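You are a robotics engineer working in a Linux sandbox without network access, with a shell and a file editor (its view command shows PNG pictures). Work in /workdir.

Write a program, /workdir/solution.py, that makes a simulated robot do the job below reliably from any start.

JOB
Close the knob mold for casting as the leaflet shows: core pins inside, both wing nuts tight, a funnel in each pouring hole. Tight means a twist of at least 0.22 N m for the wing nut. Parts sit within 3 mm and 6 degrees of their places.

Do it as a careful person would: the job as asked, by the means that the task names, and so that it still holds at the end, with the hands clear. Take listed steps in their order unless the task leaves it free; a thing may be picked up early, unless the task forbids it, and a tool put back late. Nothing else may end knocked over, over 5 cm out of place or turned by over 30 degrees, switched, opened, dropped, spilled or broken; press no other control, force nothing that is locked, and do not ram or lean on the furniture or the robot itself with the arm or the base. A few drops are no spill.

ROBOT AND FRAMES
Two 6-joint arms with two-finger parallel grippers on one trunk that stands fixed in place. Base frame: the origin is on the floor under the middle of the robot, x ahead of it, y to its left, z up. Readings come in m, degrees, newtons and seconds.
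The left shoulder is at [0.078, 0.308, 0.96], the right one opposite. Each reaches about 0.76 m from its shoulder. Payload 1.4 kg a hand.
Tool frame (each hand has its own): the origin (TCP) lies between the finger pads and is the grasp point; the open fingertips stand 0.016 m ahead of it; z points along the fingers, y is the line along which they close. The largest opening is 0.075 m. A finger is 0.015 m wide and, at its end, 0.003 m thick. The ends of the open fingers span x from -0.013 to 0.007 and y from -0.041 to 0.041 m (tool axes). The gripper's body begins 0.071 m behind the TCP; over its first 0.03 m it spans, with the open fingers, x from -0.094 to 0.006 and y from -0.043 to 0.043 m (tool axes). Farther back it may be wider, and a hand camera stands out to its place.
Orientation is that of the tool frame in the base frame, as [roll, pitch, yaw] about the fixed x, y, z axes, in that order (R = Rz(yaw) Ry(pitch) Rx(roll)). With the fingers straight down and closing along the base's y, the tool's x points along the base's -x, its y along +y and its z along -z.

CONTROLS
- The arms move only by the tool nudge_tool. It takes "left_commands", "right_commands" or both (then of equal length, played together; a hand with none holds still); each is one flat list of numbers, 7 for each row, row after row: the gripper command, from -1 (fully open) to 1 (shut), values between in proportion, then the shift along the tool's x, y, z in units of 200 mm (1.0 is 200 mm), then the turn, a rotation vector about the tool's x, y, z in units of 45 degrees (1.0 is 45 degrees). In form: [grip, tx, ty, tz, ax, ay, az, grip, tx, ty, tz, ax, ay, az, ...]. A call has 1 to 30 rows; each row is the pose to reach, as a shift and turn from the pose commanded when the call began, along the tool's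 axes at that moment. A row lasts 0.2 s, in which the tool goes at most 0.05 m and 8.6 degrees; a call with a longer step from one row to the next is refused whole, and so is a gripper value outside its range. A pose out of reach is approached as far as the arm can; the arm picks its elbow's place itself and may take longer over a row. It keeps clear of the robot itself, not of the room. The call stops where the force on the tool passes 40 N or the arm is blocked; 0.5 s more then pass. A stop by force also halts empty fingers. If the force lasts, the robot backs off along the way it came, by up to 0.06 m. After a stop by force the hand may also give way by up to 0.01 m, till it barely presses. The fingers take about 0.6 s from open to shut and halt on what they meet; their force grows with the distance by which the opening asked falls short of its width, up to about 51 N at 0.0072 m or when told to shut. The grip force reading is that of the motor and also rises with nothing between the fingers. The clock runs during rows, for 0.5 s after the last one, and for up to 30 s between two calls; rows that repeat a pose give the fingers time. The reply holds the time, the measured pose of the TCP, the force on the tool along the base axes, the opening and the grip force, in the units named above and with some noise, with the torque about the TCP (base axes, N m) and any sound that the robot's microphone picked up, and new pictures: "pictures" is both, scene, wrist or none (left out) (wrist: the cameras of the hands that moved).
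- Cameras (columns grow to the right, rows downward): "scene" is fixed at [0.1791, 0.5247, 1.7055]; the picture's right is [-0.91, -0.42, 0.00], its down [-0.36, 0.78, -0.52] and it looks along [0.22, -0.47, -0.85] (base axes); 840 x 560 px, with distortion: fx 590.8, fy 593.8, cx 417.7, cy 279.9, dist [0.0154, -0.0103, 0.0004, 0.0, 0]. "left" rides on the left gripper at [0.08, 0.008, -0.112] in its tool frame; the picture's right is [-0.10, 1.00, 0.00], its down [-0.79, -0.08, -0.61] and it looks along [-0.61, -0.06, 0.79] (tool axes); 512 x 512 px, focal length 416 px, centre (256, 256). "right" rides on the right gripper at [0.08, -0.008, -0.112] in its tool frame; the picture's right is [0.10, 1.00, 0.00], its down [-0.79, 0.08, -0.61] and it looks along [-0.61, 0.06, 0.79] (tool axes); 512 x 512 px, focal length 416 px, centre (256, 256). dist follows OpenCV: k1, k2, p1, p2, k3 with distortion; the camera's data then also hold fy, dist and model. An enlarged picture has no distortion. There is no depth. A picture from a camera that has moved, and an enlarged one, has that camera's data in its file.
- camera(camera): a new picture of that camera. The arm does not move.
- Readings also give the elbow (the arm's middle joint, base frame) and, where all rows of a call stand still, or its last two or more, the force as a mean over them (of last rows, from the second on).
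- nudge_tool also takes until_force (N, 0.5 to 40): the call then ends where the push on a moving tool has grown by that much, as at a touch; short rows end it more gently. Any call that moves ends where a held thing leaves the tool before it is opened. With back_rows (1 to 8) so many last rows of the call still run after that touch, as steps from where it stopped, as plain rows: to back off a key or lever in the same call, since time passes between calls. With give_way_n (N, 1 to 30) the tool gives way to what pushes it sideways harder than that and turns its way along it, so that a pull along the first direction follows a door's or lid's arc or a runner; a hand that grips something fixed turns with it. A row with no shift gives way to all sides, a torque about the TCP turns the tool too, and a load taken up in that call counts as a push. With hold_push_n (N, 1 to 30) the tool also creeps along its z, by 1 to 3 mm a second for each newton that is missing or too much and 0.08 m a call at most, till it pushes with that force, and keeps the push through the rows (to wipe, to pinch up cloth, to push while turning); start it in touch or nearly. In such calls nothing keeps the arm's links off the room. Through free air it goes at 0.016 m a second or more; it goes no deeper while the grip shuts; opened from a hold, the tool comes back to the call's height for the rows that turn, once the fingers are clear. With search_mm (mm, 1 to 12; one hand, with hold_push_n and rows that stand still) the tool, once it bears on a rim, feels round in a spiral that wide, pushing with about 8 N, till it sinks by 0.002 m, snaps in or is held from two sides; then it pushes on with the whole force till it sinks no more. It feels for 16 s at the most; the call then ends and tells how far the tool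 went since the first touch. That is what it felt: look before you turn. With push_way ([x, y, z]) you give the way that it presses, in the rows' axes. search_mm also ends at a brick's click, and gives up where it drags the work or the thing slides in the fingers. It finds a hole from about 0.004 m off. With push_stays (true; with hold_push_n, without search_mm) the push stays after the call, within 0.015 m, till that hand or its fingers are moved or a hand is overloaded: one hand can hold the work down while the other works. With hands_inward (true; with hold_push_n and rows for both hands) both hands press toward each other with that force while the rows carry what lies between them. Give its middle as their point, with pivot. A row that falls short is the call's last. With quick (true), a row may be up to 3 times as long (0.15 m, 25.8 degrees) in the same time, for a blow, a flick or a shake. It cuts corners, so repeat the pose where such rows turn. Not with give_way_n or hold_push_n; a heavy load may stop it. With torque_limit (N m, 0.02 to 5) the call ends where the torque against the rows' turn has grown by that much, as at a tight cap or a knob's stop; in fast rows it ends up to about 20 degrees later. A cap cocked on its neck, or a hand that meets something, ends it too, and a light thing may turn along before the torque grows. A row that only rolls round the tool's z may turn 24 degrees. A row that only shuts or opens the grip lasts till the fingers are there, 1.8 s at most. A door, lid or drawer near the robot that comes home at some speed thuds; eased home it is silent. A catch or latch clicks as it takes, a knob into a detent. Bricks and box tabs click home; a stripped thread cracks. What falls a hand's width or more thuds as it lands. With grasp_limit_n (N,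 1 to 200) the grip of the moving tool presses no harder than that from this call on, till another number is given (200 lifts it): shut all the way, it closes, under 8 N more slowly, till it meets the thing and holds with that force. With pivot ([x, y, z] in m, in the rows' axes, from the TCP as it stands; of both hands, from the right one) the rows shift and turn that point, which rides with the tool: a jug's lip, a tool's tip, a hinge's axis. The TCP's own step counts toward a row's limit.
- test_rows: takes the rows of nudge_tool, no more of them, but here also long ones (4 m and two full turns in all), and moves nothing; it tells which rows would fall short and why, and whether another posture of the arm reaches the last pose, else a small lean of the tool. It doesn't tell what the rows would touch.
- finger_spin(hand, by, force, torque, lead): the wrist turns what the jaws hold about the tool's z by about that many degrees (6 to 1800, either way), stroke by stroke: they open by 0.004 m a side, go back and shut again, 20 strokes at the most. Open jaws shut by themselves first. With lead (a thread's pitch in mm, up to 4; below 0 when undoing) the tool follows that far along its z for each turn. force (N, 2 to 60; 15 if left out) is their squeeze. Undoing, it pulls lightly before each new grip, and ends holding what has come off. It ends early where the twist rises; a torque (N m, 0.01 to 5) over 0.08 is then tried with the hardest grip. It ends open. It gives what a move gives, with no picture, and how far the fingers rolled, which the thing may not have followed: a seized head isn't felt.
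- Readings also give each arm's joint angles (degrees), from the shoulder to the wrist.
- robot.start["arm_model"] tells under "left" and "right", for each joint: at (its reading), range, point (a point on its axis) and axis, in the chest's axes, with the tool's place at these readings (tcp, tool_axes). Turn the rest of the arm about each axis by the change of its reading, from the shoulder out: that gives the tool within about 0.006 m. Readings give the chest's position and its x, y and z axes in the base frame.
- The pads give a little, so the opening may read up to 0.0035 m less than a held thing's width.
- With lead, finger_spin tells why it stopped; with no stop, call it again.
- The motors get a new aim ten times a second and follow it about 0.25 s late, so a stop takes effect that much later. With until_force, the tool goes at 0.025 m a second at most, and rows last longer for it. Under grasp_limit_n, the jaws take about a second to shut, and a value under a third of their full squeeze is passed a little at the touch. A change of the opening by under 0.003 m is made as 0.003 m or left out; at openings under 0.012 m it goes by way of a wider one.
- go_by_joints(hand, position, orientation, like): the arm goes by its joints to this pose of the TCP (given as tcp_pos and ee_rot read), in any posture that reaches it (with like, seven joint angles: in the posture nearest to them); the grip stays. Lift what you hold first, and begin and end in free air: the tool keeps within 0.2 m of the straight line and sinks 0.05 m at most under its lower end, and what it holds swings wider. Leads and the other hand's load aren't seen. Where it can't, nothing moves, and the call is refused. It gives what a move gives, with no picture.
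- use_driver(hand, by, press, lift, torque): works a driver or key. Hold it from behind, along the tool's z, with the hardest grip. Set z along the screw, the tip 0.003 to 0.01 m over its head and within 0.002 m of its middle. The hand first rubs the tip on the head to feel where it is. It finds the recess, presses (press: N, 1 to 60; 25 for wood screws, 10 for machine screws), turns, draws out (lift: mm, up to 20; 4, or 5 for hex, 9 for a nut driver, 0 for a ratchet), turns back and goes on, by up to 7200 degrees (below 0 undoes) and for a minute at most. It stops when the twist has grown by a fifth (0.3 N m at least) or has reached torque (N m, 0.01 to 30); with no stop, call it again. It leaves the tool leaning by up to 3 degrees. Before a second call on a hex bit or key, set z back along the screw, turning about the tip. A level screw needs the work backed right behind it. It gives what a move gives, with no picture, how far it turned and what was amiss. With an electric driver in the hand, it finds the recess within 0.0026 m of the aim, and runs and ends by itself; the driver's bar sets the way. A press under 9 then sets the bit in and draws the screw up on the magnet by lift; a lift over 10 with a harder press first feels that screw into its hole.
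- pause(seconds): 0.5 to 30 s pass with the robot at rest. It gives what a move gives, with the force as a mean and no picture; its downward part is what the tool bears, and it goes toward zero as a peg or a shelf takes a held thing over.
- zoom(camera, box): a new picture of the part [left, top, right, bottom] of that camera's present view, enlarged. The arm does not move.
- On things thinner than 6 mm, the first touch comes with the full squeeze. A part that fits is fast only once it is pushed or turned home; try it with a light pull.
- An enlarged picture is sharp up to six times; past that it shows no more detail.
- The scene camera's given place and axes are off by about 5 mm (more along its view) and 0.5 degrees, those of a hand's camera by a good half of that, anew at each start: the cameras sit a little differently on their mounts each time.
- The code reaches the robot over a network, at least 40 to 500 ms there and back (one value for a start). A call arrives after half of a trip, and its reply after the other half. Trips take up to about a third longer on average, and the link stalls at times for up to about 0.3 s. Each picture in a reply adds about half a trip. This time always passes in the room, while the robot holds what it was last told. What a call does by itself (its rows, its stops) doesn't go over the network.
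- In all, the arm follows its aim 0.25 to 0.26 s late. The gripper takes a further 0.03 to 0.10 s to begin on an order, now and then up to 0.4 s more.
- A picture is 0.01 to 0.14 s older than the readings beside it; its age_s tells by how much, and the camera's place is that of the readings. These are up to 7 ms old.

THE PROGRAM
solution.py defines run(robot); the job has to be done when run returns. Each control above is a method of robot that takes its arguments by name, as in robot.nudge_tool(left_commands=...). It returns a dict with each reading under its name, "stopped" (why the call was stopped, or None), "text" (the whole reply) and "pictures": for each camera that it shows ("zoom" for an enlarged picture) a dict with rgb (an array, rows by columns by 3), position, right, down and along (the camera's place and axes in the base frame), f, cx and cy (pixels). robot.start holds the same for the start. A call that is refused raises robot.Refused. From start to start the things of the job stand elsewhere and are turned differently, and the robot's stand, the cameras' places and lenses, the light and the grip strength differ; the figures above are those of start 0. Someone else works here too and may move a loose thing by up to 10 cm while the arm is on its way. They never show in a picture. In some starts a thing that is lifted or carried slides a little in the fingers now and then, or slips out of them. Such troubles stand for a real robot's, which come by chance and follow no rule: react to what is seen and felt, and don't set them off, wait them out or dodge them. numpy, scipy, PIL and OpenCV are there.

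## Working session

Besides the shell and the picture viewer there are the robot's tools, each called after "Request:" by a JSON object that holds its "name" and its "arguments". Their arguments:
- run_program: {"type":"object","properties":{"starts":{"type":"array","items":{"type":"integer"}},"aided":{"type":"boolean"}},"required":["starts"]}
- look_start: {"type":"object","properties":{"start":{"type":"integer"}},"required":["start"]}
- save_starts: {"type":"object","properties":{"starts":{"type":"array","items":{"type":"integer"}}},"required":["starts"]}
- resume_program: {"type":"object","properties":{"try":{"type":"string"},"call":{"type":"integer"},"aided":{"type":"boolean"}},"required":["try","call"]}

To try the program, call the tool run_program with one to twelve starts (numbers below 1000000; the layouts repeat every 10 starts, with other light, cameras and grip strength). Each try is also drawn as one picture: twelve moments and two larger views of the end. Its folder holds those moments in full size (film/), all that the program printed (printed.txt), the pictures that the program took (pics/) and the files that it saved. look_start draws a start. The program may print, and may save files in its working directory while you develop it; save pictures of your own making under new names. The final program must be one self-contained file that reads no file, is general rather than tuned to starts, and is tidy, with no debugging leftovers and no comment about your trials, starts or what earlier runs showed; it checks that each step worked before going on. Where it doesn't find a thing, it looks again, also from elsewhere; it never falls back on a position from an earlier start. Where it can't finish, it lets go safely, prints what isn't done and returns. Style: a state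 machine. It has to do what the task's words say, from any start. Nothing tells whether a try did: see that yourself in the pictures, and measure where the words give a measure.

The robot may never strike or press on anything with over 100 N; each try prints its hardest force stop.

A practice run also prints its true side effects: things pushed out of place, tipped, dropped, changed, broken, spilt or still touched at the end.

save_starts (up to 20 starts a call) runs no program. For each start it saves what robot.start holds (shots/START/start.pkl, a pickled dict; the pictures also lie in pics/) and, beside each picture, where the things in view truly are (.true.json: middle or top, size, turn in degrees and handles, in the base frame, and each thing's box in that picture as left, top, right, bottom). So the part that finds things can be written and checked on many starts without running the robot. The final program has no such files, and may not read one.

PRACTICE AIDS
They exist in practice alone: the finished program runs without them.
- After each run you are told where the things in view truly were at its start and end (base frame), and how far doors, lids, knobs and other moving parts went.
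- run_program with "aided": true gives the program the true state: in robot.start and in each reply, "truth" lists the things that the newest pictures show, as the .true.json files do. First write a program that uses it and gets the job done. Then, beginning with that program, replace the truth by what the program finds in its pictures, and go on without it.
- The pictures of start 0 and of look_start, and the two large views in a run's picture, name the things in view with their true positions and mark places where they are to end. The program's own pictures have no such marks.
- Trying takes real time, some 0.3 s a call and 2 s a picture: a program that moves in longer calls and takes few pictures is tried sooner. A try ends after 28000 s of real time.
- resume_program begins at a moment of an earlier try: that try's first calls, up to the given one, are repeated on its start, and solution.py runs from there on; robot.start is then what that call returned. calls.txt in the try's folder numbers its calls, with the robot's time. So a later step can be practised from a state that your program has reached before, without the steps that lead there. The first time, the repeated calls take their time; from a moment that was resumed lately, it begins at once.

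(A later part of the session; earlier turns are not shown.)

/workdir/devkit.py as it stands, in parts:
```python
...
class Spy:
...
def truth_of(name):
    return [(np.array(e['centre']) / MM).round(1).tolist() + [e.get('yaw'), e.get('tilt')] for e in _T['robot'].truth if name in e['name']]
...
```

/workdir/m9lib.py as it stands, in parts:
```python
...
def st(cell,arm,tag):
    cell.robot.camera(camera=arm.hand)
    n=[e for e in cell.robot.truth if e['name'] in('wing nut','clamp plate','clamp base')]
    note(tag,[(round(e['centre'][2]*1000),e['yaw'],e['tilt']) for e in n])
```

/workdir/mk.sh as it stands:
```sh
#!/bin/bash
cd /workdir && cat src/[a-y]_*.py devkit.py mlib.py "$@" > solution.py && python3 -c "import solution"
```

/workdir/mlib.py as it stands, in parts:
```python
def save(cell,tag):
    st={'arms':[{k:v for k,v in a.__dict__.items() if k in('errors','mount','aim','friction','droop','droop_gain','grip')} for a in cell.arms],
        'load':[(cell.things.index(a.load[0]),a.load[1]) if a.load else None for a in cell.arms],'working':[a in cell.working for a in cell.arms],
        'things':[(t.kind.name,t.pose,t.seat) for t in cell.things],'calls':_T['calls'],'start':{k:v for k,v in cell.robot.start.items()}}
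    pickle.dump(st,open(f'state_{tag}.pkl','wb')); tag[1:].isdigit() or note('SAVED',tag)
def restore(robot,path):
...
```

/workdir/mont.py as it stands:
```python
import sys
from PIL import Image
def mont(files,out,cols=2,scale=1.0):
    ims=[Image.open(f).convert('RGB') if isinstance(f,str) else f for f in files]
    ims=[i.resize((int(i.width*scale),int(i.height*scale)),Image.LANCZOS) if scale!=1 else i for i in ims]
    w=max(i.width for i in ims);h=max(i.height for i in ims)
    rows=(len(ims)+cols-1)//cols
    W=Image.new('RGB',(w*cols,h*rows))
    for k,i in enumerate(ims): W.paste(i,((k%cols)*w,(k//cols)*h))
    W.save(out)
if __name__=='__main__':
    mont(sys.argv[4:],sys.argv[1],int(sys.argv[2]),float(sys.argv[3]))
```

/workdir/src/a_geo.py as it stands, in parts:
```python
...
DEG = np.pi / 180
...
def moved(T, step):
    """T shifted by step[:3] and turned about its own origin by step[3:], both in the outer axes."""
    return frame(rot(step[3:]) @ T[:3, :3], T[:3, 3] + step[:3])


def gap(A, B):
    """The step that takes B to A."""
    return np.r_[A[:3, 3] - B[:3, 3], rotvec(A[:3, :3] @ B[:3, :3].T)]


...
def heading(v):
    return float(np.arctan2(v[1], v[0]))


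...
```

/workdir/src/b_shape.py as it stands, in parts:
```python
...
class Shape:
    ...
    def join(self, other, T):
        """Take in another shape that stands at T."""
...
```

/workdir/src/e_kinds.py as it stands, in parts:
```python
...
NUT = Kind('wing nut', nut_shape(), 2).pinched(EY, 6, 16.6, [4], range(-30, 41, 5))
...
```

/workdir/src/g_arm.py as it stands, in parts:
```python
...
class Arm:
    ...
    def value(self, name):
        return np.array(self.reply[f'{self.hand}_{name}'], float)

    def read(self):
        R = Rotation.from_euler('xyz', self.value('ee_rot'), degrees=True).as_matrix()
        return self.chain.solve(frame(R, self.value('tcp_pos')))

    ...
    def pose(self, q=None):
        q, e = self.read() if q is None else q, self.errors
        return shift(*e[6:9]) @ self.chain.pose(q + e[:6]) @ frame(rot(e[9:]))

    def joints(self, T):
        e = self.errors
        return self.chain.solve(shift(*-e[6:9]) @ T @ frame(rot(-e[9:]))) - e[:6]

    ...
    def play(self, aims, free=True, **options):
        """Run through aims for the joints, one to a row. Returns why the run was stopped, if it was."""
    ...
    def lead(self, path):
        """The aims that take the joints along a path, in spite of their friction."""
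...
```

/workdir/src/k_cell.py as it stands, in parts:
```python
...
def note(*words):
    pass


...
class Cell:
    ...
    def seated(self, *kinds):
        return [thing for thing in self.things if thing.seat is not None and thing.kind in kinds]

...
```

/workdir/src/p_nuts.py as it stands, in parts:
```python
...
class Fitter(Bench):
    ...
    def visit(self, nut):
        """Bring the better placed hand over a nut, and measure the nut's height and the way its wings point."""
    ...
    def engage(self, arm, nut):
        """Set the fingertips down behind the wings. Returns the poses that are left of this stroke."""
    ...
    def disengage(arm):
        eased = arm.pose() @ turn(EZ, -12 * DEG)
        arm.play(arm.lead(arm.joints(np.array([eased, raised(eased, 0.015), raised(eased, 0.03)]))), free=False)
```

```bash
cd /workdir && cat src/n_bench.py; cat devkit.py mlib.py m9lib.py m9.py m8.py
```

```text
# ---------------------------------------------------------------- handling the parts

def upright(kind, T, goal):
    """The pose at a goal that is turned least from T, among those that look the same."""
    if kind.round or kind is NUT:
        return frame(aligning(T[:3, 2], goal[:3, 2]) @ T[:3, :3], goal[:3, 3])
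    return min(goal @ kind.twins, key=lambda G: norm(gap(G, T)[3:]))


def flat(T):
    """Where a pose lies and how it is turned, seen from above."""
    return frame(rot(EZ * wrap(heading(T[:3, 0]), np.pi)), (*T[:2, 3], 0))


class Insertion:
    """The steps by which a held part is put into its seat."""

    STUD = stud_shape()

    def __init__(self, bench, leg):
        self.bench, self.arm, self.turned = bench, leg.arm, leg.end
        self.kind = leg.arm.load[0].kind
        self.seat = min(bench.free_seats(self.kind), key=lambda S: norm(gap(bench.base.pose @ S, leg.end)[:2]))
        self.entry = self.kind.entry
        self.sides = self.arm.sides(self.tool(self.entry))

    def place(self, height):
        return upright(self.kind, self.turned, self.bench.base.pose @ self.seat) @ shift(z=height)

    def tool(self, height):
        return self.place(height) @ inv(self.arm.load[1])

    def miss(self):
        return gap(self.arm.pose() @ self.arm.load[1], self.place(0))

    def survey(self):
        """See the seat past the held part, from near by."""
        bench, arm, T = self.bench, self.arm, self.tool(self.entry)
        if self.kind.small:
            there = raised(T, 32 * MM)
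        else:
            rise = MAT_Z + 0.125 - self.place(self.entry)[2, 3]
            there = max((shift(*(T[:3, 1] * side + rise * EZ)) @ T for side in (-0.05, 0.05)), key=arm.room)
        bench.travel(arm, raised(there, 0.012))
        arm.stroke(there, self.sides, 12 * MM)
        bench.look(arm, True)
        if self.kind is NUT:
            self.spot_stud()
        if min(arm.room(self.tool(0)), arm.room(self.tool(self.entry + 20 * MM))) < 0:
            raise Setback(f'the {self.kind.name} has turned in the fingers')
        if not self.kind.small:
            bench.travel(arm, self.tool(self.entry + 25 * MM))
        arm.droop_gain[:] = 0.8

    def spot_stud(self):
        """The plate has play on the studs, so the stud itself is measured."""
        bench = self.bench
        foot = bench.base.pose @ shift(*self.seat[:2, 3])
        view = bench.screen(self.arm.picture(apply(foot, [(x, x, 0.083 + z) for x in (-0.02, 0.02) for z in (-0.02, 0.02)])), bench.base)
        fit = best_of(fit_pose([view], self.STUD, foot @ shift(x, y), spread((1, 1, 0.01), 0.01), MM, None, foot)
                      for x, y in product((-0.7 * MM, 0, 0.7 * MM), repeat=2))
        note('stud', fit.support, fit.count, gap(fit.pose, foot))
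        trace('stud', view, [(self.STUD, fit.pose), (bench.mold(), bench.base.pose)])
        if fit.support > 0.5 and norm(gap(fit.pose, foot)[:2]) < 2 * MM:
            self.seat = shift(*(inv(bench.base.pose) @ fit.pose)[:2, 3], self.seat[2, 3])

    def gauge(self):
        """Touch the rim on purpose: that tells how far from the camera the part is held."""
        arm = self.arm
        arm.stroke(self.tool(self.entry - 5 * MM) @ shift(y=5 * MM), self.sides, 25 * MM, free=False)
        view = self.bench.look(arm)
        note('gauge', self.miss(), arm.value('ft_force').tolist())
        thing, hold = arm.load
        ray = unit(thing.pose[:3, 3] - view.pose[:3, 3])
        deeper = np.clip(self.miss()[2] - self.entry, -4 * MM, 4 * MM) / -ray[2]
        arm.load = thing, inv(arm.pose()) @ shift(*(deeper * ray)) @ arm.pose() @ hold

    def hover(self):
        """Come down to just over the entry, till that repeats well."""
        for count in range(4):
            self.arm.stroke(self.tool(self.entry + 3 * MM), self.sides)
            self.bench.look(self.arm)
            note('hover', self.miss())
            if norm(self.miss()[:2]) < (0.9 if count else 0.5) * MM:
                break

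    def enter(self):
        """Lower the part into its guide, feeling for that if need be. Tells whether it is in."""
        arm = self.arm
        aim, inside = self.entry - np.array((9, 4.2) if self.entry > 8 * MM else (6, 2.2)) * MM
        arm.stroke(self.tool(aim), self.sides, self.entry + 20 * MM - aim, free=False)
        note('down', self.miss(), arm.value('ft_force').tolist())
        if self.miss()[2] > inside - 1.2 * MM:
            self.bench.look(arm)
            note('seen', self.miss())
        if self.miss()[2] > inside:
            arm.feel()
            self.bench.look(arm)
            note('felt', self.miss(), arm.value('ft_force').tolist())
        return self.miss()[2] <= inside

    def press(self):
        """Push the part home; the plate is let go just short, with the fingertips clear of the half beneath it."""
        end = 3 * MM if self.kind is PLATE else -7 * MM
        self.arm.glide(shift(*self.miss()[:2]) @ self.tool(end), 5 * MM, free=False)
        note('seat', self.miss(), self.arm.value('ft_force').tolist())


class Bench(Cell):
    """Taking parts up, carrying them and putting them in."""

    def free_seats(self, kind):
        """The empty places for a kind of part, lined up with the parts that it has to fit."""
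        under = {thing.kind: flat(thing.seat) for thing in self.seated(PINK, TEAL, PLATE)}
        first, second, share = {PIN: (PINK, PINK, 0), TEAL: (PINK, PINK, 0), PLATE: (BASE, TEAL, 0.4),
                                FUNNEL: (PLATE, TEAL, 0.3)}.get(kind, (BASE, BASE, 0))
        a, b = under.get(first, np.eye(4)), under.get(second, np.eye(4))
        return [moved(a, share * gap(b, a)) @ seat for seat in kind.seats
                if all(norm(gap(seat, thing.seat)[:2]) > 0.01 for thing in self.seated(kind))]

    def plan(self, thing, relief, grasps, outset):
        kind = thing.kind
        twins = PIN.twins if kind is NUT else kind.twins
        poses = [self.base.pose @ seat @ twin for seat in self.free_seats(kind) for twin in twins]
        goal = Station(self.arms, relief, grasps, poses, slack=(12 if kind is PLATE else 4) * MM)
        leg = plan_carry(self.arms, relief, kind, grasps, outset, goal)
        leg and note('plan', kind.name, leg.arm.hand, leg.cost, leg.final, 'w', leg.grasp.width, 'lean put', 180 - tilt(leg.end @ leg.grasp.pose) / DEG, 'part tilt', tilt(leg.end) / DEG)
        return leg

    def plan_taking(self, thing):
        """The first leg for a resting thing, and the thing's pose as that leg's grasp sees it."""
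        relief, grasps = self.relief(thing), thing.kind.grasps
        lift = relief.lift(thing)
        source = Station(self.arms, relief, grasps, equals(thing.kind, raised(thing.pose, lift)))
        leg = self.plan(thing, relief, grasps, source.costs)
        if leg is None:
            raise Setback(f'no way to take the {thing.kind.name}')
        return leg, raised(source.parts[self.arms.index(leg.arm), grasps.index(leg.grasp)], -lift)

    def plan_onward(self, leg, final):
        """The leg for a thing as it truly sits in the fingers."""
        thing, hold = leg.arm.load
        grasps = [*thing.kind.grasps, Grasp(inv(hold), leg.grasp.width, leg.grasp.opening, 0, final and leg.grasp.final)]
        outset = np.full((2, len(grasps)), np.inf)
        outset[self.arms.index(leg.arm), -1] = 0
        return self.plan(thing, self.relief(), grasps, outset)

    # -- taking up and letting go

    def approach(self, thing, leg, pose):
        """Go over a thing and look at it. Returns where to close the fingers, or None if the plan no longer fits."""
        arm, kind = leg.arm, thing.kind
        arm.grip = 1 - 2 * leg.grasp.opening / 0.075
        self.travel(arm, raised(pose @ leg.grasp.pose, 0.05))
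        if not self.spot(arm, thing, 0.015):
            self.things.remove(thing)
            raise Setback(f'the {kind.name} is not where it was')
        now = min(equals(kind, thing.pose), key=lambda P: norm(gap(P, pose)[3:]))
        if kind.round and tilt(thing.pose) < 25 * DEG:
            now = upright(kind, pose, thing.pose)
        change = gap(now @ shift(*kind.middle), pose @ shift(*kind.middle))
        note('approach', change, 'lean', 180 - tilt(now @ leg.grasp.pose) / DEG)
        if norm(change[:2]) > 12 * MM or norm(change[3:]) > 10 * DEG or arm.room(now @ leg.grasp.pose) < DEG:
            return None
        thing.pose = now if kind.round else min(thing.pose @ kind.twins, key=lambda P: norm(gap(P, now)[3:]))
        return now @ leg.grasp.pose

    def take(self, thing, leg, T):
        arm = leg.arm
        arm.glide(raised(T, 0.03))
        arm.reach(T, 1.5 * MM, 2)
        arm.set_opening(0)
        note('closed', arm.opening(), arm.value('finger_force'), gap(arm.pose(), T))
        if not -4.5 * MM < arm.opening() - leg.grasp.width < 4 * MM:
            arm.set_opening(max(leg.grasp.opening, arm.opening() + 6 * MM))
            arm.glide(raised(arm.pose(), 0.05))
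            raise Setback(f'the fingers missed the {thing.kind.name}')
        hold = inv(arm.pose()) @ thing.pose
        hold[1, 3] -= (inv(arm.pose()) @ T)[1, 3]
        arm.load = thing, hold
        arm.droop_gain[:] = 0.8
        arm.glide(raised(arm.pose(), 0.05))
        thing.pose = arm.pose() @ hold
        view = self.screen(arm.picture(thing.corners(8 * MM)))
        seen = self.spot_load(arm, view, True)
        trace('load', view, [(thing.shape, thing.pose)])
        if not seen:
            raise Setback(f'the {thing.kind.name} sits oddly in the fingers')

    def release(self, arm, opening):
        thing, hold = arm.load
        thing.pose, thing.shape, arm.load = arm.pose() @ hold, thing.kind.shape, None
        arm.play([arm.read()], free=False)
        arm.set_opening(opening)
        arm.droop_gain[:] = 0.8
        arm.glide(raised(arm.pose(), 0.045))

    def put_down(self, leg):
        """Set the held thing on the mat, to be taken up anew."""
        arm = leg.arm
        thing, hold = arm.load
        T = leg.end @ inv(hold)
        self.travel(arm, raised(T, 0.03))
        arm.glide(raised(T, 0.008))
        arm.glide(raised(T, -0.004), 4 * MM, free=False)
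        note('relay', gap(arm.pose(), T), arm.value('ft_force').tolist())
        self.release(arm, leg.grasp.opening)
        if tilt(thing.pose) < 40 * DEG:
            thing.pose = frame(levelled(thing.pose)[:3, :3], (*thing.pose[:2, 3], MAT_Z))
        if not self.spot(arm, thing, 0.02):
            self.things.remove(thing)

    # -- putting in

    def look(self, arm, afresh=False):
        """Measure the held thing and the mold in the same pictures."""
        thing, hold = arm.load
        thing.pose = arm.pose() @ hold
        views = [self.screen(arm.picture())]
        if thing.kind.small:
            views.append(self.screen(arm.picture(thing.corners(14 * MM))))
        if not self.spot_load(arm, views[-1]):
            raise Setback(f'the {thing.kind.name} sits oddly in the fingers')
        seen = not afresh and self.spot_mold(views, 0, 1) or self.spot_mold(views, 0.015)
        trace('look', views[-1], [(thing.shape, thing.pose), (self.mold(), self.base.pose)])
        if not seen and (afresh or thing.kind.small):
            raise Setback('the mold is not where it was')
        return views[-1]

    def insert(self, leg):
        """Bring the held thing over its seat, lower it into its guide and press it home. Returns that seat."""
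        job = Insertion(self, leg)
        for attempt in range(4):
            job.survey()
            if job.kind is NUT:
                job.gauge()
            job.hover()
            if job.enter():
                job.press()
                self.release(leg.arm, leg.grasp.opening)
                return inv(self.base.pose) @ job.place(0)
            leg.arm.glide(raised(leg.arm.pose(), 0.02), 8 * MM)
        raise Setback(f'the {job.kind.name} does not go in')

    def check_seat(self, arm, thing, seat):
        """Look at a thing that was let go at a seat, and note it as seated if it is."""
        kind = thing.kind
        thing.seat, thing.pose = seat, self.base.pose @ seat
        views = [arm.picture()] + ([arm.picture(thing.corners(0.02))] if kind.small else [])
        self.spot_mold(views, 0.006)
        thing.seat = None
        self.spot_mold(views, 0, 1)
        place = thing.pose = self.base.pose @ seat
        found = search_pose(views[-1], kind.shape, [place], 6 * MM, thing, level=False)
        prior = spread((1, 1, 2), (3, 3, 3)) if kind.small else spread(2, 2)
        fit = best_of(fit_pose(views[-1:], kind.shape, T, prior, 3 * MM, thing, place) for T in [place, *(T for _, T in found)])
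        off = inv(place) @ fit.pose
        note('PLACED', kind.name, fit.support, fit.count, gap(off, np.eye(4)))
        trace('placed', views[-1], [(kind.shape, fit.pose), (self.mold(), self.base.pose)])
        if fit.support < 0.55:
            self.things.remove(thing)
            raise Setback(f'the {kind.name} did not stay in its place')
        if norm(off[:2, 3]) > 3.5 * MM or off[2, 3] > 3 * MM or tilt(off) > (6 if kind.small else 1.5) * DEG:
            thing.pose = fit.pose
            raise Setback(f'the {kind.name} does not sit right')
        thing.seat = seat if kind.small else seat @ flat(off)
        thing.pose = self.base.pose @ thing.seat


# ---- development only
import pickle
from PIL import Image
np.set_printoptions(precision=2, suppress=True, linewidth=200)
_T = {'n': 0, 'robot': None, 'calls': 0, 'clock': 0}
def _f(w):
    if isinstance(w, np.ndarray) and w.shape == (6,) and np.abs(w).max() < 3.2 and np.abs(w[:3]).max() < 0.12: return str(np.r_[w[:3] / MM, w[3:] / DEG].round(1))
    if isinstance(w, (float, np.floating)): return '%.3g' % w
    return str(w)
def note(*words):
    with open('log.txt', 'a') as f: f.write('[%d %.0fs] ' % (_T['calls'], _T['clock']) + ' '.join(' '.join(_f(w) for w in words).split()).replace('[ ', '[') + '\n')
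def trace(tag, view, items):
    img = view.rgb.copy()
    for k, (shape, T) in enumerate(items):
        keep = view.screens; view.screens = [s for s in keep if not isinstance(s[0], Thing)]
        W = apply(T, view.visible(shape, T)[0]); view.screens = keep
        for u, v in view.project(W): cv2.circle(img, (int(u * 16), int(v * 16)), 13, [(255, 0, 0), (0, 255, 0), (255, 255, 0), (0, 0, 255), (255, 0, 255), (0, 255, 255)][k % 6], -1, cv2.LINE_AA, 4)
    _T['n'] += 1
    Image.fromarray(img).save('t%04d_%03d_%s.jpg' % (_T['calls'], _T['n'], tag), quality=88)
class Spy:
    def __init__(s, robot): s.r = robot; s.start = robot.start; s.Refused = robot.Refused; s.truth = robot.start.get('truth'); _T['robot'] = s; record('start', {}, robot.start)
    def __getattr__(s, name):
        def call(**k):
            r = getattr(s.r, name)(**k); _T['calls'] += 1; _T['clock'] = r.get('clock', _T['clock']); s.last = r
            if r.get('truth'): s.truth = r['truth']
            record(name, k, r)
            extra = [l for l in r['text'].split('\n') if not any(l.startswith(p) for p in ('clock', 'left_', 'right_', 'chest', 'head pan', 'left joints', 'right joints', 'stops so far'))] if name not in ('camera', 'zoom') else []
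            if r.get('stopped') or extra: note('   <%s>' % name, {a: b for a, b in k.items() if 'commands' not in a}, ' / '.join(extra)[:300])
            return r
        return call
KN = {'pink mold half': PINK, 'teal mold half': TEAL, 'clamp plate': PLATE, 'core pin': PIN, 'small funnel': FUNNEL, 'wing nut': NUT, 'clamp base': BASE}
def thing_of(e):
    k = KN[e['name']]; T = turn(EZ, e['yaw'] * DEG) @ turn(EX, e['tilt'] * DEG); T[:3, 3] = np.array(e['centre']) - T[:3, :3] @ k.middle; return Thing(k, T)
def from_truth(cell, L):
    b = [e for e in L if 'base' in e['name']][0]['centre']
    cell.board = Thing(BOARD, shift(b[0] + 0.01, b[1], MAT_Z))
    cell.things = [thing_of(e) for e in L if e['name'] in KN] + [cell.board, Thing(LEAFLET, shift(b[0] + 0.22, b[1], TABLE_Z))]
    cell.base = [t for t in cell.things if t.kind is BASE][0]; cell.base.pose[2, 3] = MAT_Z
def truth_of(name):
    return [(np.array(e['centre']) / MM).round(1).tolist() + [e.get('yaw'), e.get('tilt')] for e in _T['robot'].truth if name in e['name']]
def saved_layout():
    import os, re
    return pickle.load(open('/workdir/layouts.pkl', 'rb'))[int(re.search(r'start(\d+)', os.getcwd()).group(1)) % 10]
def record(name, k, r):
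    if _T.get('replay'): return
    r = dict(r); r['pictures'] = {c: {**p, 'rgb': cv2.imencode('.png', np.ascontiguousarray(p['rgb']), [cv2.IMWRITE_PNG_COMPRESSION, 1])[1]} for c, p in (r.get('pictures') or {}).items()}
    with open('tape.pkl', 'ab') as f: pickle.dump((name, k, r), f)
def save(cell,tag):
    st={'arms':[{k:v for k,v in a.__dict__.items() if k in('errors','mount','aim','friction','droop','droop_gain','grip')} for a in cell.arms],
        'load':[(cell.things.index(a.load[0]),a.load[1]) if a.load else None for a in cell.arms],'working':[a in cell.working for a in cell.arms],
        'things':[(t.kind.name,t.pose,t.seat) for t in cell.things],'calls':_T['calls'],'start':{k:v for k,v in cell.robot.start.items()}}
    pickle.dump(st,open(f'state_{tag}.pkl','wb')); tag[1:].isdigit() or note('SAVED',tag)
def restore(robot,path):
    st=pickle.load(open(path,'rb')); now=robot.start; robot.start=st['start']; cell=globals().get('Job',globals().get('Bench',Cell))(robot); cell.things=[]
    K={k.name:k for k in (PINK,TEAL,PLATE,PIN,FUNNEL,NUT,BASE,BOARD,LEAFLET)}
    for n,p,s in st['things']: t=Thing(K[n],p); t.seat=s; cell.things.append(t)
    cell.base=[t for t in cell.things if t.kind is BASE][0]; cell.board=[t for t in cell.things if t.kind is BOARD][0]
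    cell.leaflet=[t for t in cell.things if t.kind is LEAFLET][0]
    for a,d,l in zip(cell.arms,st['arms'],st['load']): a.__dict__.update(d); a.reply=now; a.load=(cell.things[l[0]],l[1]) if l else None
    cell.working={a for a,w in zip(cell.arms,st['working']) if w}; _T['calls']=st['calls']
    return cell
def refind(cell,k):
    cell.robot.camera(camera='scene')
    c=[thing_of(e) for e in cell.robot.truth if KN.get(e['name']) is k]
    c=[x for x in c if all(norm(x.middle()-o.middle())>0.03 for o in cell.things if o.kind is k)]
    cell.things+=c[:1]; note('refound by truth',len(c))
def do(cell,k):
    for n in range(12):
        if not cell.free_seats(k): return
        try:
            loose=[t for t in cell.things if t.kind is k and t.seat is None]
            if not loose: refind(cell,k); continue
            t=loose[0]; leg,pose=cell.plan_taking(t); T=cell.approach(t,leg,pose)
            if T is None: continue
            cell.take(t,leg,T); leg=cell.plan_onward(leg,True)
            if not leg.final: cell.put_down(leg); continue
            seat=cell.insert(leg); cell.check_seat(leg.arm,t,seat); note(truth_of(k.name.split()[-1])); save(cell,'%s%d'%(k.name.split()[-1],len(cell.seated(k))))
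        except Setback as e:
            note('SETBACK',e)
            if any(a.load for a in cell.arms): raise
def st(cell,arm,tag):
    cell.robot.camera(camera=arm.hand)
    n=[e for e in cell.robot.truth if e['name'] in('wing nut','clamp plate','clamp base')]
    note(tag,[(round(e['centre'][2]*1000),e['yaw'],e['tilt']) for e in n])
Job=Fitter
def run(robot):
    robot=Spy(robot); cell=restore(robot,'/workdir/runs/022_start27/state_clamp.pkl')
    for t in cell.seated(PINK,TEAL,PLATE): t.seat=t.kind.seats[0]@shift(-0.0007,0)
    cell.move_base(cell.base.pose)
    do(cell,NUT)
    for nut in cell.seated(NUT):
        arm=cell.visit(nut)
        for i in range(3):
            n=int((nut.seat[2,3]-0.0775)/0.000625)
            if n<1: break
            r=cell.run_down(arm,nut,min(n,6)); cell.spot_nut(arm,nut); st(cell,arm,'st')
            if r: break
    save(cell,'down')
def run(robot):
    robot=Spy(robot); cell=Cell(robot)
    for x,y in ((0.43,0.1),(0.5,0.0),(0.38,0.2)):
        if cell.find_base(x,y): break
    note('base',cell.base.pose[:3,3].round(3).tolist(),heading(cell.base.pose[:3,0])/DEG,truth_of('base'))
    for arm in cell.arms: cell.learn(arm)
    note('base',cell.base.pose[:3,3].round(4).tolist(),heading(cell.base.pose[:3,0])/DEG,truth_of('base'))
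    cell.place_board(cell.base.pose@turn(EZ,np.pi/2)); rel=cell.relief(); rel.floor(0.84)
    for y,x in ((-.27,-.09),(-.27,.09),(-.09,.09),(-.09,-.09),(.09,-.09),(.09,.09),(.27,.09),(.27,-.09)):
        p=apply(cell.board.pose,(x,y,0)); arm=cell.overlook(p,rel); v=arm.picture(); note('sweep',arm.hand,np.arccos(unit(v.pose[:3,3]-p)[2])/DEG)
    save(cell,'cal')
```

```bash
cd /workdir && ls runs/029_start27 | grep -v '^t0' | head -30; cat runs/029_start27/printed.txt | tail -20; tail -30 runs/029_start27/log.txt | cut -c1-220; cat replay.py dev.py lg.sh lgs.sh
```

```text
calls.txt
film
film.png
log.txt
pics
printed.txt
solution.py
state_down.pkl
state_nut1.pkl
state_nut2.pkl
tape.pkl
[272 540s] stroke 4 [-0.02, 0.02, 0.07] None
[275 550s] stroke 5 [-0.08, -0.03, 0.1] None
[278 560s] stroke 6 [0.01, 0.09, 0.08] None
[281 561s] mold 0.862 761 [0.9 0.5 3.8 -0.6 -0.2 0.6]
[281 561s] nut 0.643 [-81.7, 1.0, 80.2] -88.1
[282 561s] st [(823, -91.0, 0), (843, 92.0, 0), (847, 103.0, 0), (795, -91.0, 0)]
[286 578s] stroke 1 [-0.03, 0.08, 0.1] None
[289 587s] stroke 2 [-0.03, 0.02, 0.07] None
[292 596s] stroke 3 [-0.05, 0.06, 0.05] None
[295 605s] stroke 4 [-0.02, 0.07, 0.07] None
[298 607s] nut 0.594 [-81.7, 1.0, 77.3] -84.8
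[299 607s] st [(823, -91.0, 0), (841, 96.0, 0), (847, 103.0, 0), (795, -91.0, 0)]
[302 614s] mold 0.84 349 [1.6 -3.6 -2.9 -0.4 0.1 -0.6]
[302 614s] nut 0.679 [82.6, 0.8, 83.1] 103
[305 622s] stroke 1 [-0.02, 0.02, 0.12] None
[308 631s] stroke 2 [-0.03, 0.07, 0.05] None
[311 641s] stroke 3 [-0.01, -0.01, 0.08] None
[314 650s] stroke 4 [-0.03, 0.03, 0.1] None
[317 659s] stroke 5 [0.03, 0.07, 0.11] None
[320 669s] stroke 6 [-0.01, 0.04, 0.12] None
[323 671s] mold 0.805 360 [0.7 2.2 3. 0.1 -0.8 0.4]
[323 671s] nut 0.755 [82.6, 0.8, 80.4] 73.1
[324 671s] st [(823, -91.0, 0), (841, 96.0, 0), (844, -106.0, 0), (795, -91.0, 0)]
[328 688s] stroke 1 [0.0, 0.11, 0.08] None
[331 697s] stroke 2 [-0.06, 0.12, 0.05] None
[334 706s] stroke 3 [0.0, 0.06, 0.08] None
[337 715s] stroke 4 [-0.07, -0.03, 0.07] None
[340 717s] nut 0.76 [82.6, 0.8, 78.0] -105
[341 717s] st [(823, -91.0, 0), (841, 96.0, 0), (841, -105.0, 0), (795, -91.0, 0)]
[341 717s] SAVED down
"""python3 replay.py runs/NNN_startS [lastcall]: run the present solution.py on the recorded replies; output in /workdir/rp/..."""
import sys,os,pickle,shutil,cv2,runpy
def tape(run):
    with open(f'{run}/tape.pkl','rb') as f:
        while True:
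            try: name,k,r=pickle.load(f)
            except EOFError: return
            for p in r['pictures'].values(): p['rgb']=cv2.imdecode(p['rgb'],-1)
            yield name,k,r
class End(BaseException): pass
class Robot:
    class Refused(Exception): pass
    def __init__(s,run,last): s.t=tape(run); s.start=next(s.t)[2]; s.n=0; s.last=last
    def __getattr__(s,name):
        def call(**k):
            s.n+=1; e=next(s.t,None)
            if e is None or s.n>s.last: raise End('end')
            if e[0]!=name and {e[0],name}!={'zoom','camera'}: raise End(f'diverged at {s.n}: {e[0]} vs {name}')
            r=e[2]
            if e[0]!=name: p=list(r['pictures'].values())[0]; r['pictures']={'zoom':p,k['camera']:p}
            return r
        return call
if __name__=='__main__':
    run=os.path.abspath(sys.argv[1]); out='/workdir/rp/'+os.path.basename(run)
    shutil.rmtree(out,ignore_errors=True); os.makedirs(out); os.chdir(out)
    g=runpy.run_path('/workdir/solution.py'); g['_T']['replay']=True
    try: g['run'](Robot(run,int(sys.argv[2]) if len(sys.argv)>2 else 1e9))
    except End as e: print(e)
"""dev helpers: load src modules into one namespace"""
import glob, json, pickle, os, sys
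from PIL import Image
from mont import mont
for f in sorted(glob.glob('/workdir/src/[a-y]_*.py')):
    exec(compile(open(f).read(), f, 'exec'), globals())
np.set_printoptions(precision=2, suppress=True, linewidth=160)
def loadpic(path):
    d=json.load(open(path.replace('.png','.json'))); d['rgb']=np.array(Image.open(path).convert('RGB')); return d
def draw(view, items, img=None, scale=1, r=1):
    img=view.rgb.copy() if img is None else img
    if scale!=1 and img.shape[0]==view.rgb.shape[0]: img=cv2.resize(img,None,fx=scale,fy=scale,interpolation=cv2.INTER_CUBIC)
    for k,(shape,T) in enumerate(items):
        P=view.visible(shape,T)[0]
        if not len(P): continue
        uv=(view.project(apply(T,P))+0.5)*scale-0.5
        for u,v in uv: cv2.circle(img,(int(u*16),int(v*16)),int(16*r),[(255,0,0),(0,255,0),(255,255,0),(0,0,255),(255,0,255),(0,255,255)][k%6],-1,cv2.LINE_AA,4)
    return img
def show(imgs,cols=2,scale=1.0,out='/workdir/v/a.png'):
    mont([Image.fromarray(i) for i in imgs],out,cols,scale)
def fmt(d): return np.r_[d[:3]/MM,d[3:]/DEG]
#!/bin/bash
# last run's log
d=$(ls -d /workdir/runs/* | tail -${2:-1} | head -1); echo $d; cut -c1-${1:-230} $d/log.txt
#!/bin/bash
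# logs of the last batch: lgs.sh grep-pattern [width]
n=$(ls /workdir/runs | tail -1 | cut -c1-3); for d in /workdir/runs/${n}_*; do echo "== $(basename $d)"; grep -E "$1" $d/log.txt | cut -c1-${2:-200}; done
```

```bash
cd /workdir && cat > m10.py <<'EOF'
Job=Fitter
def run(robot):
    robot=Spy(robot); cell=restore(robot,'/workdir/runs/029_start27/state_down.pkl')
    nuts=cell.seated(NUT)[::-1]; done=set()
    for rnd in range(5):
        for nut in nuts:
            if nut in done and rnd<4: continue
            arm=cell.visit(nut); poses=cell.engage(arm,nut); log=[]
            prev=arm.pose(); path=[]
            for T in poses:
                path+=[moved(prev,gap(T,prev)/2),T]; prev=T
            for T in path:
                arm.play(arm.lead([arm.joints(T)])*2,free=False)
                mz=arm.value('wrist_torque')@-arm.pose()[:3,2]; lag=(arm.aim-arm.read())[5]/DEG
                log.append('%.0f:%.2f/%.1f'%(heading(arm.pose()[:3,1])/DEG,mz,lag))
                if mz>0.33: done.add(nut); break
            note(arm.hand,' '.join(log),arm.value('ft_force').tolist())
            cell.disengage(arm); st(cell,arm,'st'); note(truth_of('base'))
            nuts=nuts
        nuts=nuts[::-1] if False else nuts
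        if len(done)==2: break
    save(cell,'tight')
EOF
./mk.sh m9lib.py m10.py
```

```text
(no output)
```

Request:
{"name": "resume_program", "arguments": {"try": "029_start27", "call": 341, "aided": true}}

```text
start 27: the program ran to its end; ended at 1110 s after 270 calls; force stops 0; side effects: none; picture: runs/030_start27/film.png
truly, at the start (base frame, m): pink mold half middle [0.245, 0.315, 0.765], turned 51.0 degrees; teal mold half middle [0.507, 0.372, 0.765], turned -13.0 degrees; clamp plate middle [0.485, -0.105, 0.766], turned -90.0 degrees; core pin middle [0.417, 0.311, 0.766], turned -25.0 degrees; small funnel middle [0.387, -0.221, 0.773], turned -106.0 degrees; core pin middle [0.242, 0.13, 0.766], turned -57.0 degrees; small funnel middle [0.216, 0.028, 0.762], turned 160.0 degrees; wing nut middle [0.304, -0.131, 0.759], turned -162.0 degrees; wing nut middle [0.271, 0.084, 0.759], turned -11.0 degrees; clamp base middle [0.375, 0.085, 0.795], turned -90.0 degrees; mold project board middle [0.385, 0.085, 0.755], turned -90.0 degrees; mold leaflet middle [0.691, -0.016, 0.873], turned -82.0 degrees; green t-shirt middle [0.565, -0.424, 0.775], its own corners (two of the hem, then the upper outer ends) [[0.522, -0.424, 0.745], [0.565, -0.44, 0.745], [0.614, -0.504, 0.745], [0.554, -0.318, 0.747]], the middle of its top edge [0.616, -0.399, 0.745], 20% lying open
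truly, at the end (base frame, m): pink mold half middle [0.38, 0.084, 0.78], turned -97.0 degrees; teal mold half middle [0.38, 0.085, 0.804], turned -97.0 degrees; clamp plate middle [0.379, 0.085, 0.823], turned -97.0 degrees; small funnel middle [0.387, -0.221, 0.773], turned -106.0 degrees; small funnel middle [0.216, 0.028, 0.762], turned 160.0 degrees; wing nut middle [0.389, 0.165, 0.839], turned 32.0 degrees; wing nut middle [0.369, 0.003, 0.839], turned 21.0 degrees; clamp base middle [0.379, 0.084, 0.795], turned -97.0 degrees; mold project board middle [0.385, 0.085, 0.755], turned -90.0 degrees; mold leaflet middle [0.691, -0.016, 0.873], turned -82.0 degrees; green t-shirt middle [0.565, -0.424, 0.775], its own corners (two of the hem, then the upper outer ends) [[0.522, -0.424, 0.745], [0.565, -0.44, 0.745], [0.614, -0.504, 0.745], [0.554, -0.318, 0.747]], the middle of its top edge [0.616, -0.399, 0.745], 20% lying open; shirt basket middle [0.57, -0.42, 0.765], turned -90.0 degrees
```

```bash
cd /workdir && ./lg.sh 700
```

```text
/workdir/runs/030_start27
[344 725s] mold 0.841 334 [1.5 -1.5 -1.4 -0.3 0.6 -0.3]
[344 725s] nut 0.697 [82.6, 0.8, 78.1] -105
[374 767s] left 144:0.04/-0.3 137:0.05/-0.4 129:0.04/-0.5 122:0.09/-0.5 115:0.08/-0.8 107:0.04/-0.8 100:0.06/-0.9 92:0.03/-0.6 85:0.06/-0.8 77:0.04/-0.7 70:0.05/-0.9 62:0.06/-0.8 55:0.03/-0.8 48:0.09/-0.9 40:0.09/-1.0 32:0.05/-0.8 25:0.04/-0.8 18:0.07/-1.0 10:0.06/-0.9 2:0.06/-0.9 -5:0.05/-1.0 -13:0.04/-0.9 -20:0.07/-0.8 -28:0.06/-0.6 -35:0.08/-0.8 -43:0.05/-0.6 -50:0.06/-0.6 -58:0.02/-0.4 [2.1, -2.3, 0.3]
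[376 768s] st [(823, -91.0, 0), (841, 96.0, 0), (841, 75.0, 0), (795, -91.0, 0)]
[376 768s] [[375.0, 85.0, 795.0, -91.0, 0]]
[379 773s] mold 0.867 835 [-1.6 2.3 -2.2 1. -0.1 0.4]
[379 773s] nut 0.639 [-81.7, 1.0, 76.8] 96.3
[409 815s] left 165:0.02/-0.2 157:0.05/-0.2 150:0.02/-0.4 143:0.01/-0.3 135:0.05/-0.5 128:0.07/-0.5 120:0.06/-0.4 113:0.06/-0.4 106:0.09/-0.8 98:0.07/-0.7 90:0.10/-0.7 83:0.07/-0.9 76:0.08/-0.7 68:0.05/-0.4 60:0.07/-0.6 53:0.04/-0.7 45:0.09/-0.7 38:0.05/-0.9 30:0.08/-0.6 23:0.03/-0.7 16:0.07/-1.0 8:0.07/-0.9 0:0.08/-0.6 -7:0.09/-0.9 -15:0.10/-0.5 -22:0.02/-0.7 -30:0.08/-0.4 -37:0.05/-0.8 [0.7, -2.7, -1.6]
[411 817s] st [(823, -91.0, 0), (840, -82.0, 0), (841, 75.0, 0), (795, -91.0, 0)]
[411 817s] [[375.0, 86.0, 795.0, -91.0, 0]]
[414 822s] mold 0.699 388 [1.1 -5.3 1.4 -1.1 -0.4 -0.6]
[414 822s] nut 0.81 [82.7, 0.8, 79.4] -106
[444 864s] left 144:0.06/-0.3 136:0.03/-0.3 129:0.05/-0.4 122:0.06/-0.7 114:0.12/-0.5 107:0.06/-0.5 99:0.03/-0.4 92:0.06/-0.6 84:0.08/-0.7 77:0.06/-0.7 69:0.04/-0.6 62:0.07/-0.7 55:0.09/-0.9 47:0.07/-0.7 39:0.08/-0.6 32:0.09/-0.8 25:0.10/-0.7 17:0.11/-0.6 10:0.05/-0.8 2:0.04/-0.8 -6:0.09/-0.6 -13:0.03/-0.6 -21:0.09/-0.8 -28:0.08/-0.8 -36:0.08/-0.7 -43:0.06/-0.7 -51:0.11/-0.6 -58:0.06/-0.7 [5.2, -4.6, -1.0]
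[446 865s] st [(823, -91.0, 0), (840, -82.0, 0), (840, -105.0, 0), (795, -91.0, 0)]
[446 865s] [[375.0, 85.0, 795.0, -91.0, 0]]
[449 871s] mold 0.834 894 [-1.8 4.4 -1.3 1. 0.5 0.5]
[449 871s] nut 0.674 [-81.7, 1.0, 76.1] -82.1
[479 912s] left 165:0.02/-0.5 157:0.02/-0.3 150:0.04/-0.6 142:0.08/-0.4 135:0.04/-0.4 128:0.05/-0.8 120:0.05/-0.5 113:0.07/-0.6 105:0.04/-0.6 98:0.09/-0.5 90:0.05/-0.6 83:0.06/-0.6 75:0.12/-0.5 68:0.09/-0.7 60:0.04/-0.7 53:0.06/-0.6 46:0.05/-0.8 38:0.05/-0.5 30:0.05/-0.6 23:0.07/-0.5 15:0.07/-0.6 8:0.07/-0.5 0:0.09/-0.9 -7:0.08/-0.8 -15:0.06/-0.5 -23:0.07/-0.3 -30:0.08/-0.5 -37:0.06/-0.6 [0.7, -2.8, -0.2]
[481 914s] st [(823, -91.0, 0), (839, 96.0, 0), (840, -105.0, 0), (795, -91.0, 0)]
[481 914s] [[375.0, 86.0, 795.0, -91.0, 0]]
[484 919s] mold 0.784 379 [1.2 -3.8 1.9 -0.9 0.1 -0.5]
[484 919s] nut 0.729 [82.6, 0.8, 77.2] -106
[514 961s] left 144:0.02/-0.4 137:0.00/-0.3 129:0.03/-0.2 122:0.10/-0.4 114:0.05/-0.7 107:0.09/-0.5 100:0.05/-0.9 92:0.10/-0.6 85:0.08/-0.7 77:0.05/-0.6 69:0.07/-0.5 62:0.08/-0.4 55:0.07/-0.7 47:0.08/-0.4 39:0.08/-0.3 32:0.11/-0.8 24:0.08/-0.5 17:0.07/-0.6 10:0.08/-0.8 2:0.09/-0.9 -5:0.07/-0.8 -13:0.09/-1.0 -20:0.07/-1.0 -28:0.04/-0.7 -35:0.13/-0.9 -43:0.11/-1.1 -49:0.31/-2.1 -56:0.29/-2.2 [1.2, -2.8, -0.7]
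[515 962s] <nudge_tool> {} stopped in row 3 (left hand): the held thing left the tool; the commanded pose is now the measured one
[516 962s] st [(823, -91.0, 0), (839, 95.0, 0), (839, 78.0, 0), (795, -91.0, 0)]
[516 962s] [[375.0, 86.0, 795.0, -91.0, 0]]
[519 967s] mold 0.844 914 [-0.3 4.7 -1.9 1.1 -0.2 0.4]
[519 967s] nut 0.713 [-81.7, 1.0, 75.2] -84.2
[534 992s] left 165:0.03/-0.7 158:0.00/-0.6 150:0.02/-0.4 143:0.06/-0.4 135:0.06/-0.5 128:0.09/-0.8 120:0.04/-0.8 113:0.12/-0.9 106:0.13/-1.1 99:0.09/-2.0 92:0.21/-1.5 85:0.25/-2.0 79:0.48/-3.6 [2.2, 1.1, 0.3]
[535 993s] <nudge_tool> {} stopped in row 5 (left hand): the held thing left the tool; the commanded pose is now the measured one
[536 993s] st [(823, -94.0, 0), (839, 47.0, 0), (839, 75.0, 0), (795, -94.0, 0)]
[536 993s] [[379.0, 84.0, 795.0, -94.0, 0]]
[539 997s] mold 0.778 395 [4.1 -6.4 1.8 -1.1 0.2 -3.3]
[539 997s] nut 0.695 [82.6, 0.8, 76.6] -106
[547 1013s] <nudge_tool> {} stopped in row 2 (left hand): the held thing left the tool; the commanded pose is now the measured one
[558 1027s] <nudge_tool> {} stopped in row 2 (left hand): the held thing left the tool; the commanded pose is now the measured one
[569 1041s] left 144:0.03/-0.4 136:0.03/-0.4 129:0.05/-0.3 122:0.18/-1.3 116:0.32/-2.6 108:0.03/0.0 100:0.13/-1.1 92:0.11/-1.0 86:0.25/-1.6 78:0.27/-1.7 70:0.17/-1.3 63:0.25/-1.3 56:0.29/-1.6 48:0.25/-1.5 40:0.15/-0.9 33:0.23/-1.5 24:-0.00/0.0 16:0.08/-0.6 9:0.09/-0.9 1:0.06/-0.5 -7:0.08/-0.5 -14:0.09/-0.7 -21:0.06/-0.7 -29:0.08/-0.6 -37:0.08/-0.3 -45:0.10/-0.2 -52:0.06/-0.1 -60:0.05/0.1 [0.9, -5.7, 0.8]
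[571 1042s] st [(823, -96.0, 0), (839, 45.0, 0), (839, 25.0, 0), (795, -96.0, 0)]
[571 1042s] [[379.0, 84.0, 795.0, -96.0, 0]]
[576 1056s] mold 0.691 781 [-3.6 2.7 0.8 0.4 -0.2 -1.7]
[576 1056s] nut 0.672 [82.6, 0.8, 76.3] 25.5
[589 1074s] right 142:0.02/0.6 134:0.04/0.8 127:-0.02/0.6 119:0.04/0.8 112:0.06/0.7 105:0.01/0.8 97:0.05/0.7 89:0.06/0.7 82:0.05/0.4 75:0.06/1.2 70:0.45/3.2 [2.6, 2.6, 0.2]
[591 1076s] st [(823, -97.0, 0), (839, 44.0, 0), (839, 21.0, 0), (795, -97.0, 0)]
[591 1076s] [[379.0, 84.0, 795.0, -97.0, 0]]
[595 1085s] mold 0.835 812 [1.4 0.8 -2.3 0.8 -0. -1. ]
[595 1085s] nut 0.668 [-81.7, 1.0, 75.2] 45.1
[609 1107s] left 150:0.05/0.1 143:0.06/0.0 135:0.03/-0.0 128:0.00/-0.3 121:0.05/-0.4 113:0.08/0.1 106:0.00/-0.2 98:0.04/-0.1 91:0.07/-1.0 84:0.14/-1.2 77:0.23/-1.5 71:0.51/-2.9 [0.7, 1.9, -2.0]
[610 1109s] <nudge_tool> {} stopped in row 3 (left hand): the held thing left the tool; the commanded pose is now the measured one
[611 1109s] st [(823, -97.0, 0), (839, 32.0, 0), (839, 21.0, 0), (795, -97.0, 0)]
[611 1109s] [[379.0, 84.0, 795.0, -97.0, 0]]
[611 1109s] SAVED tight
```

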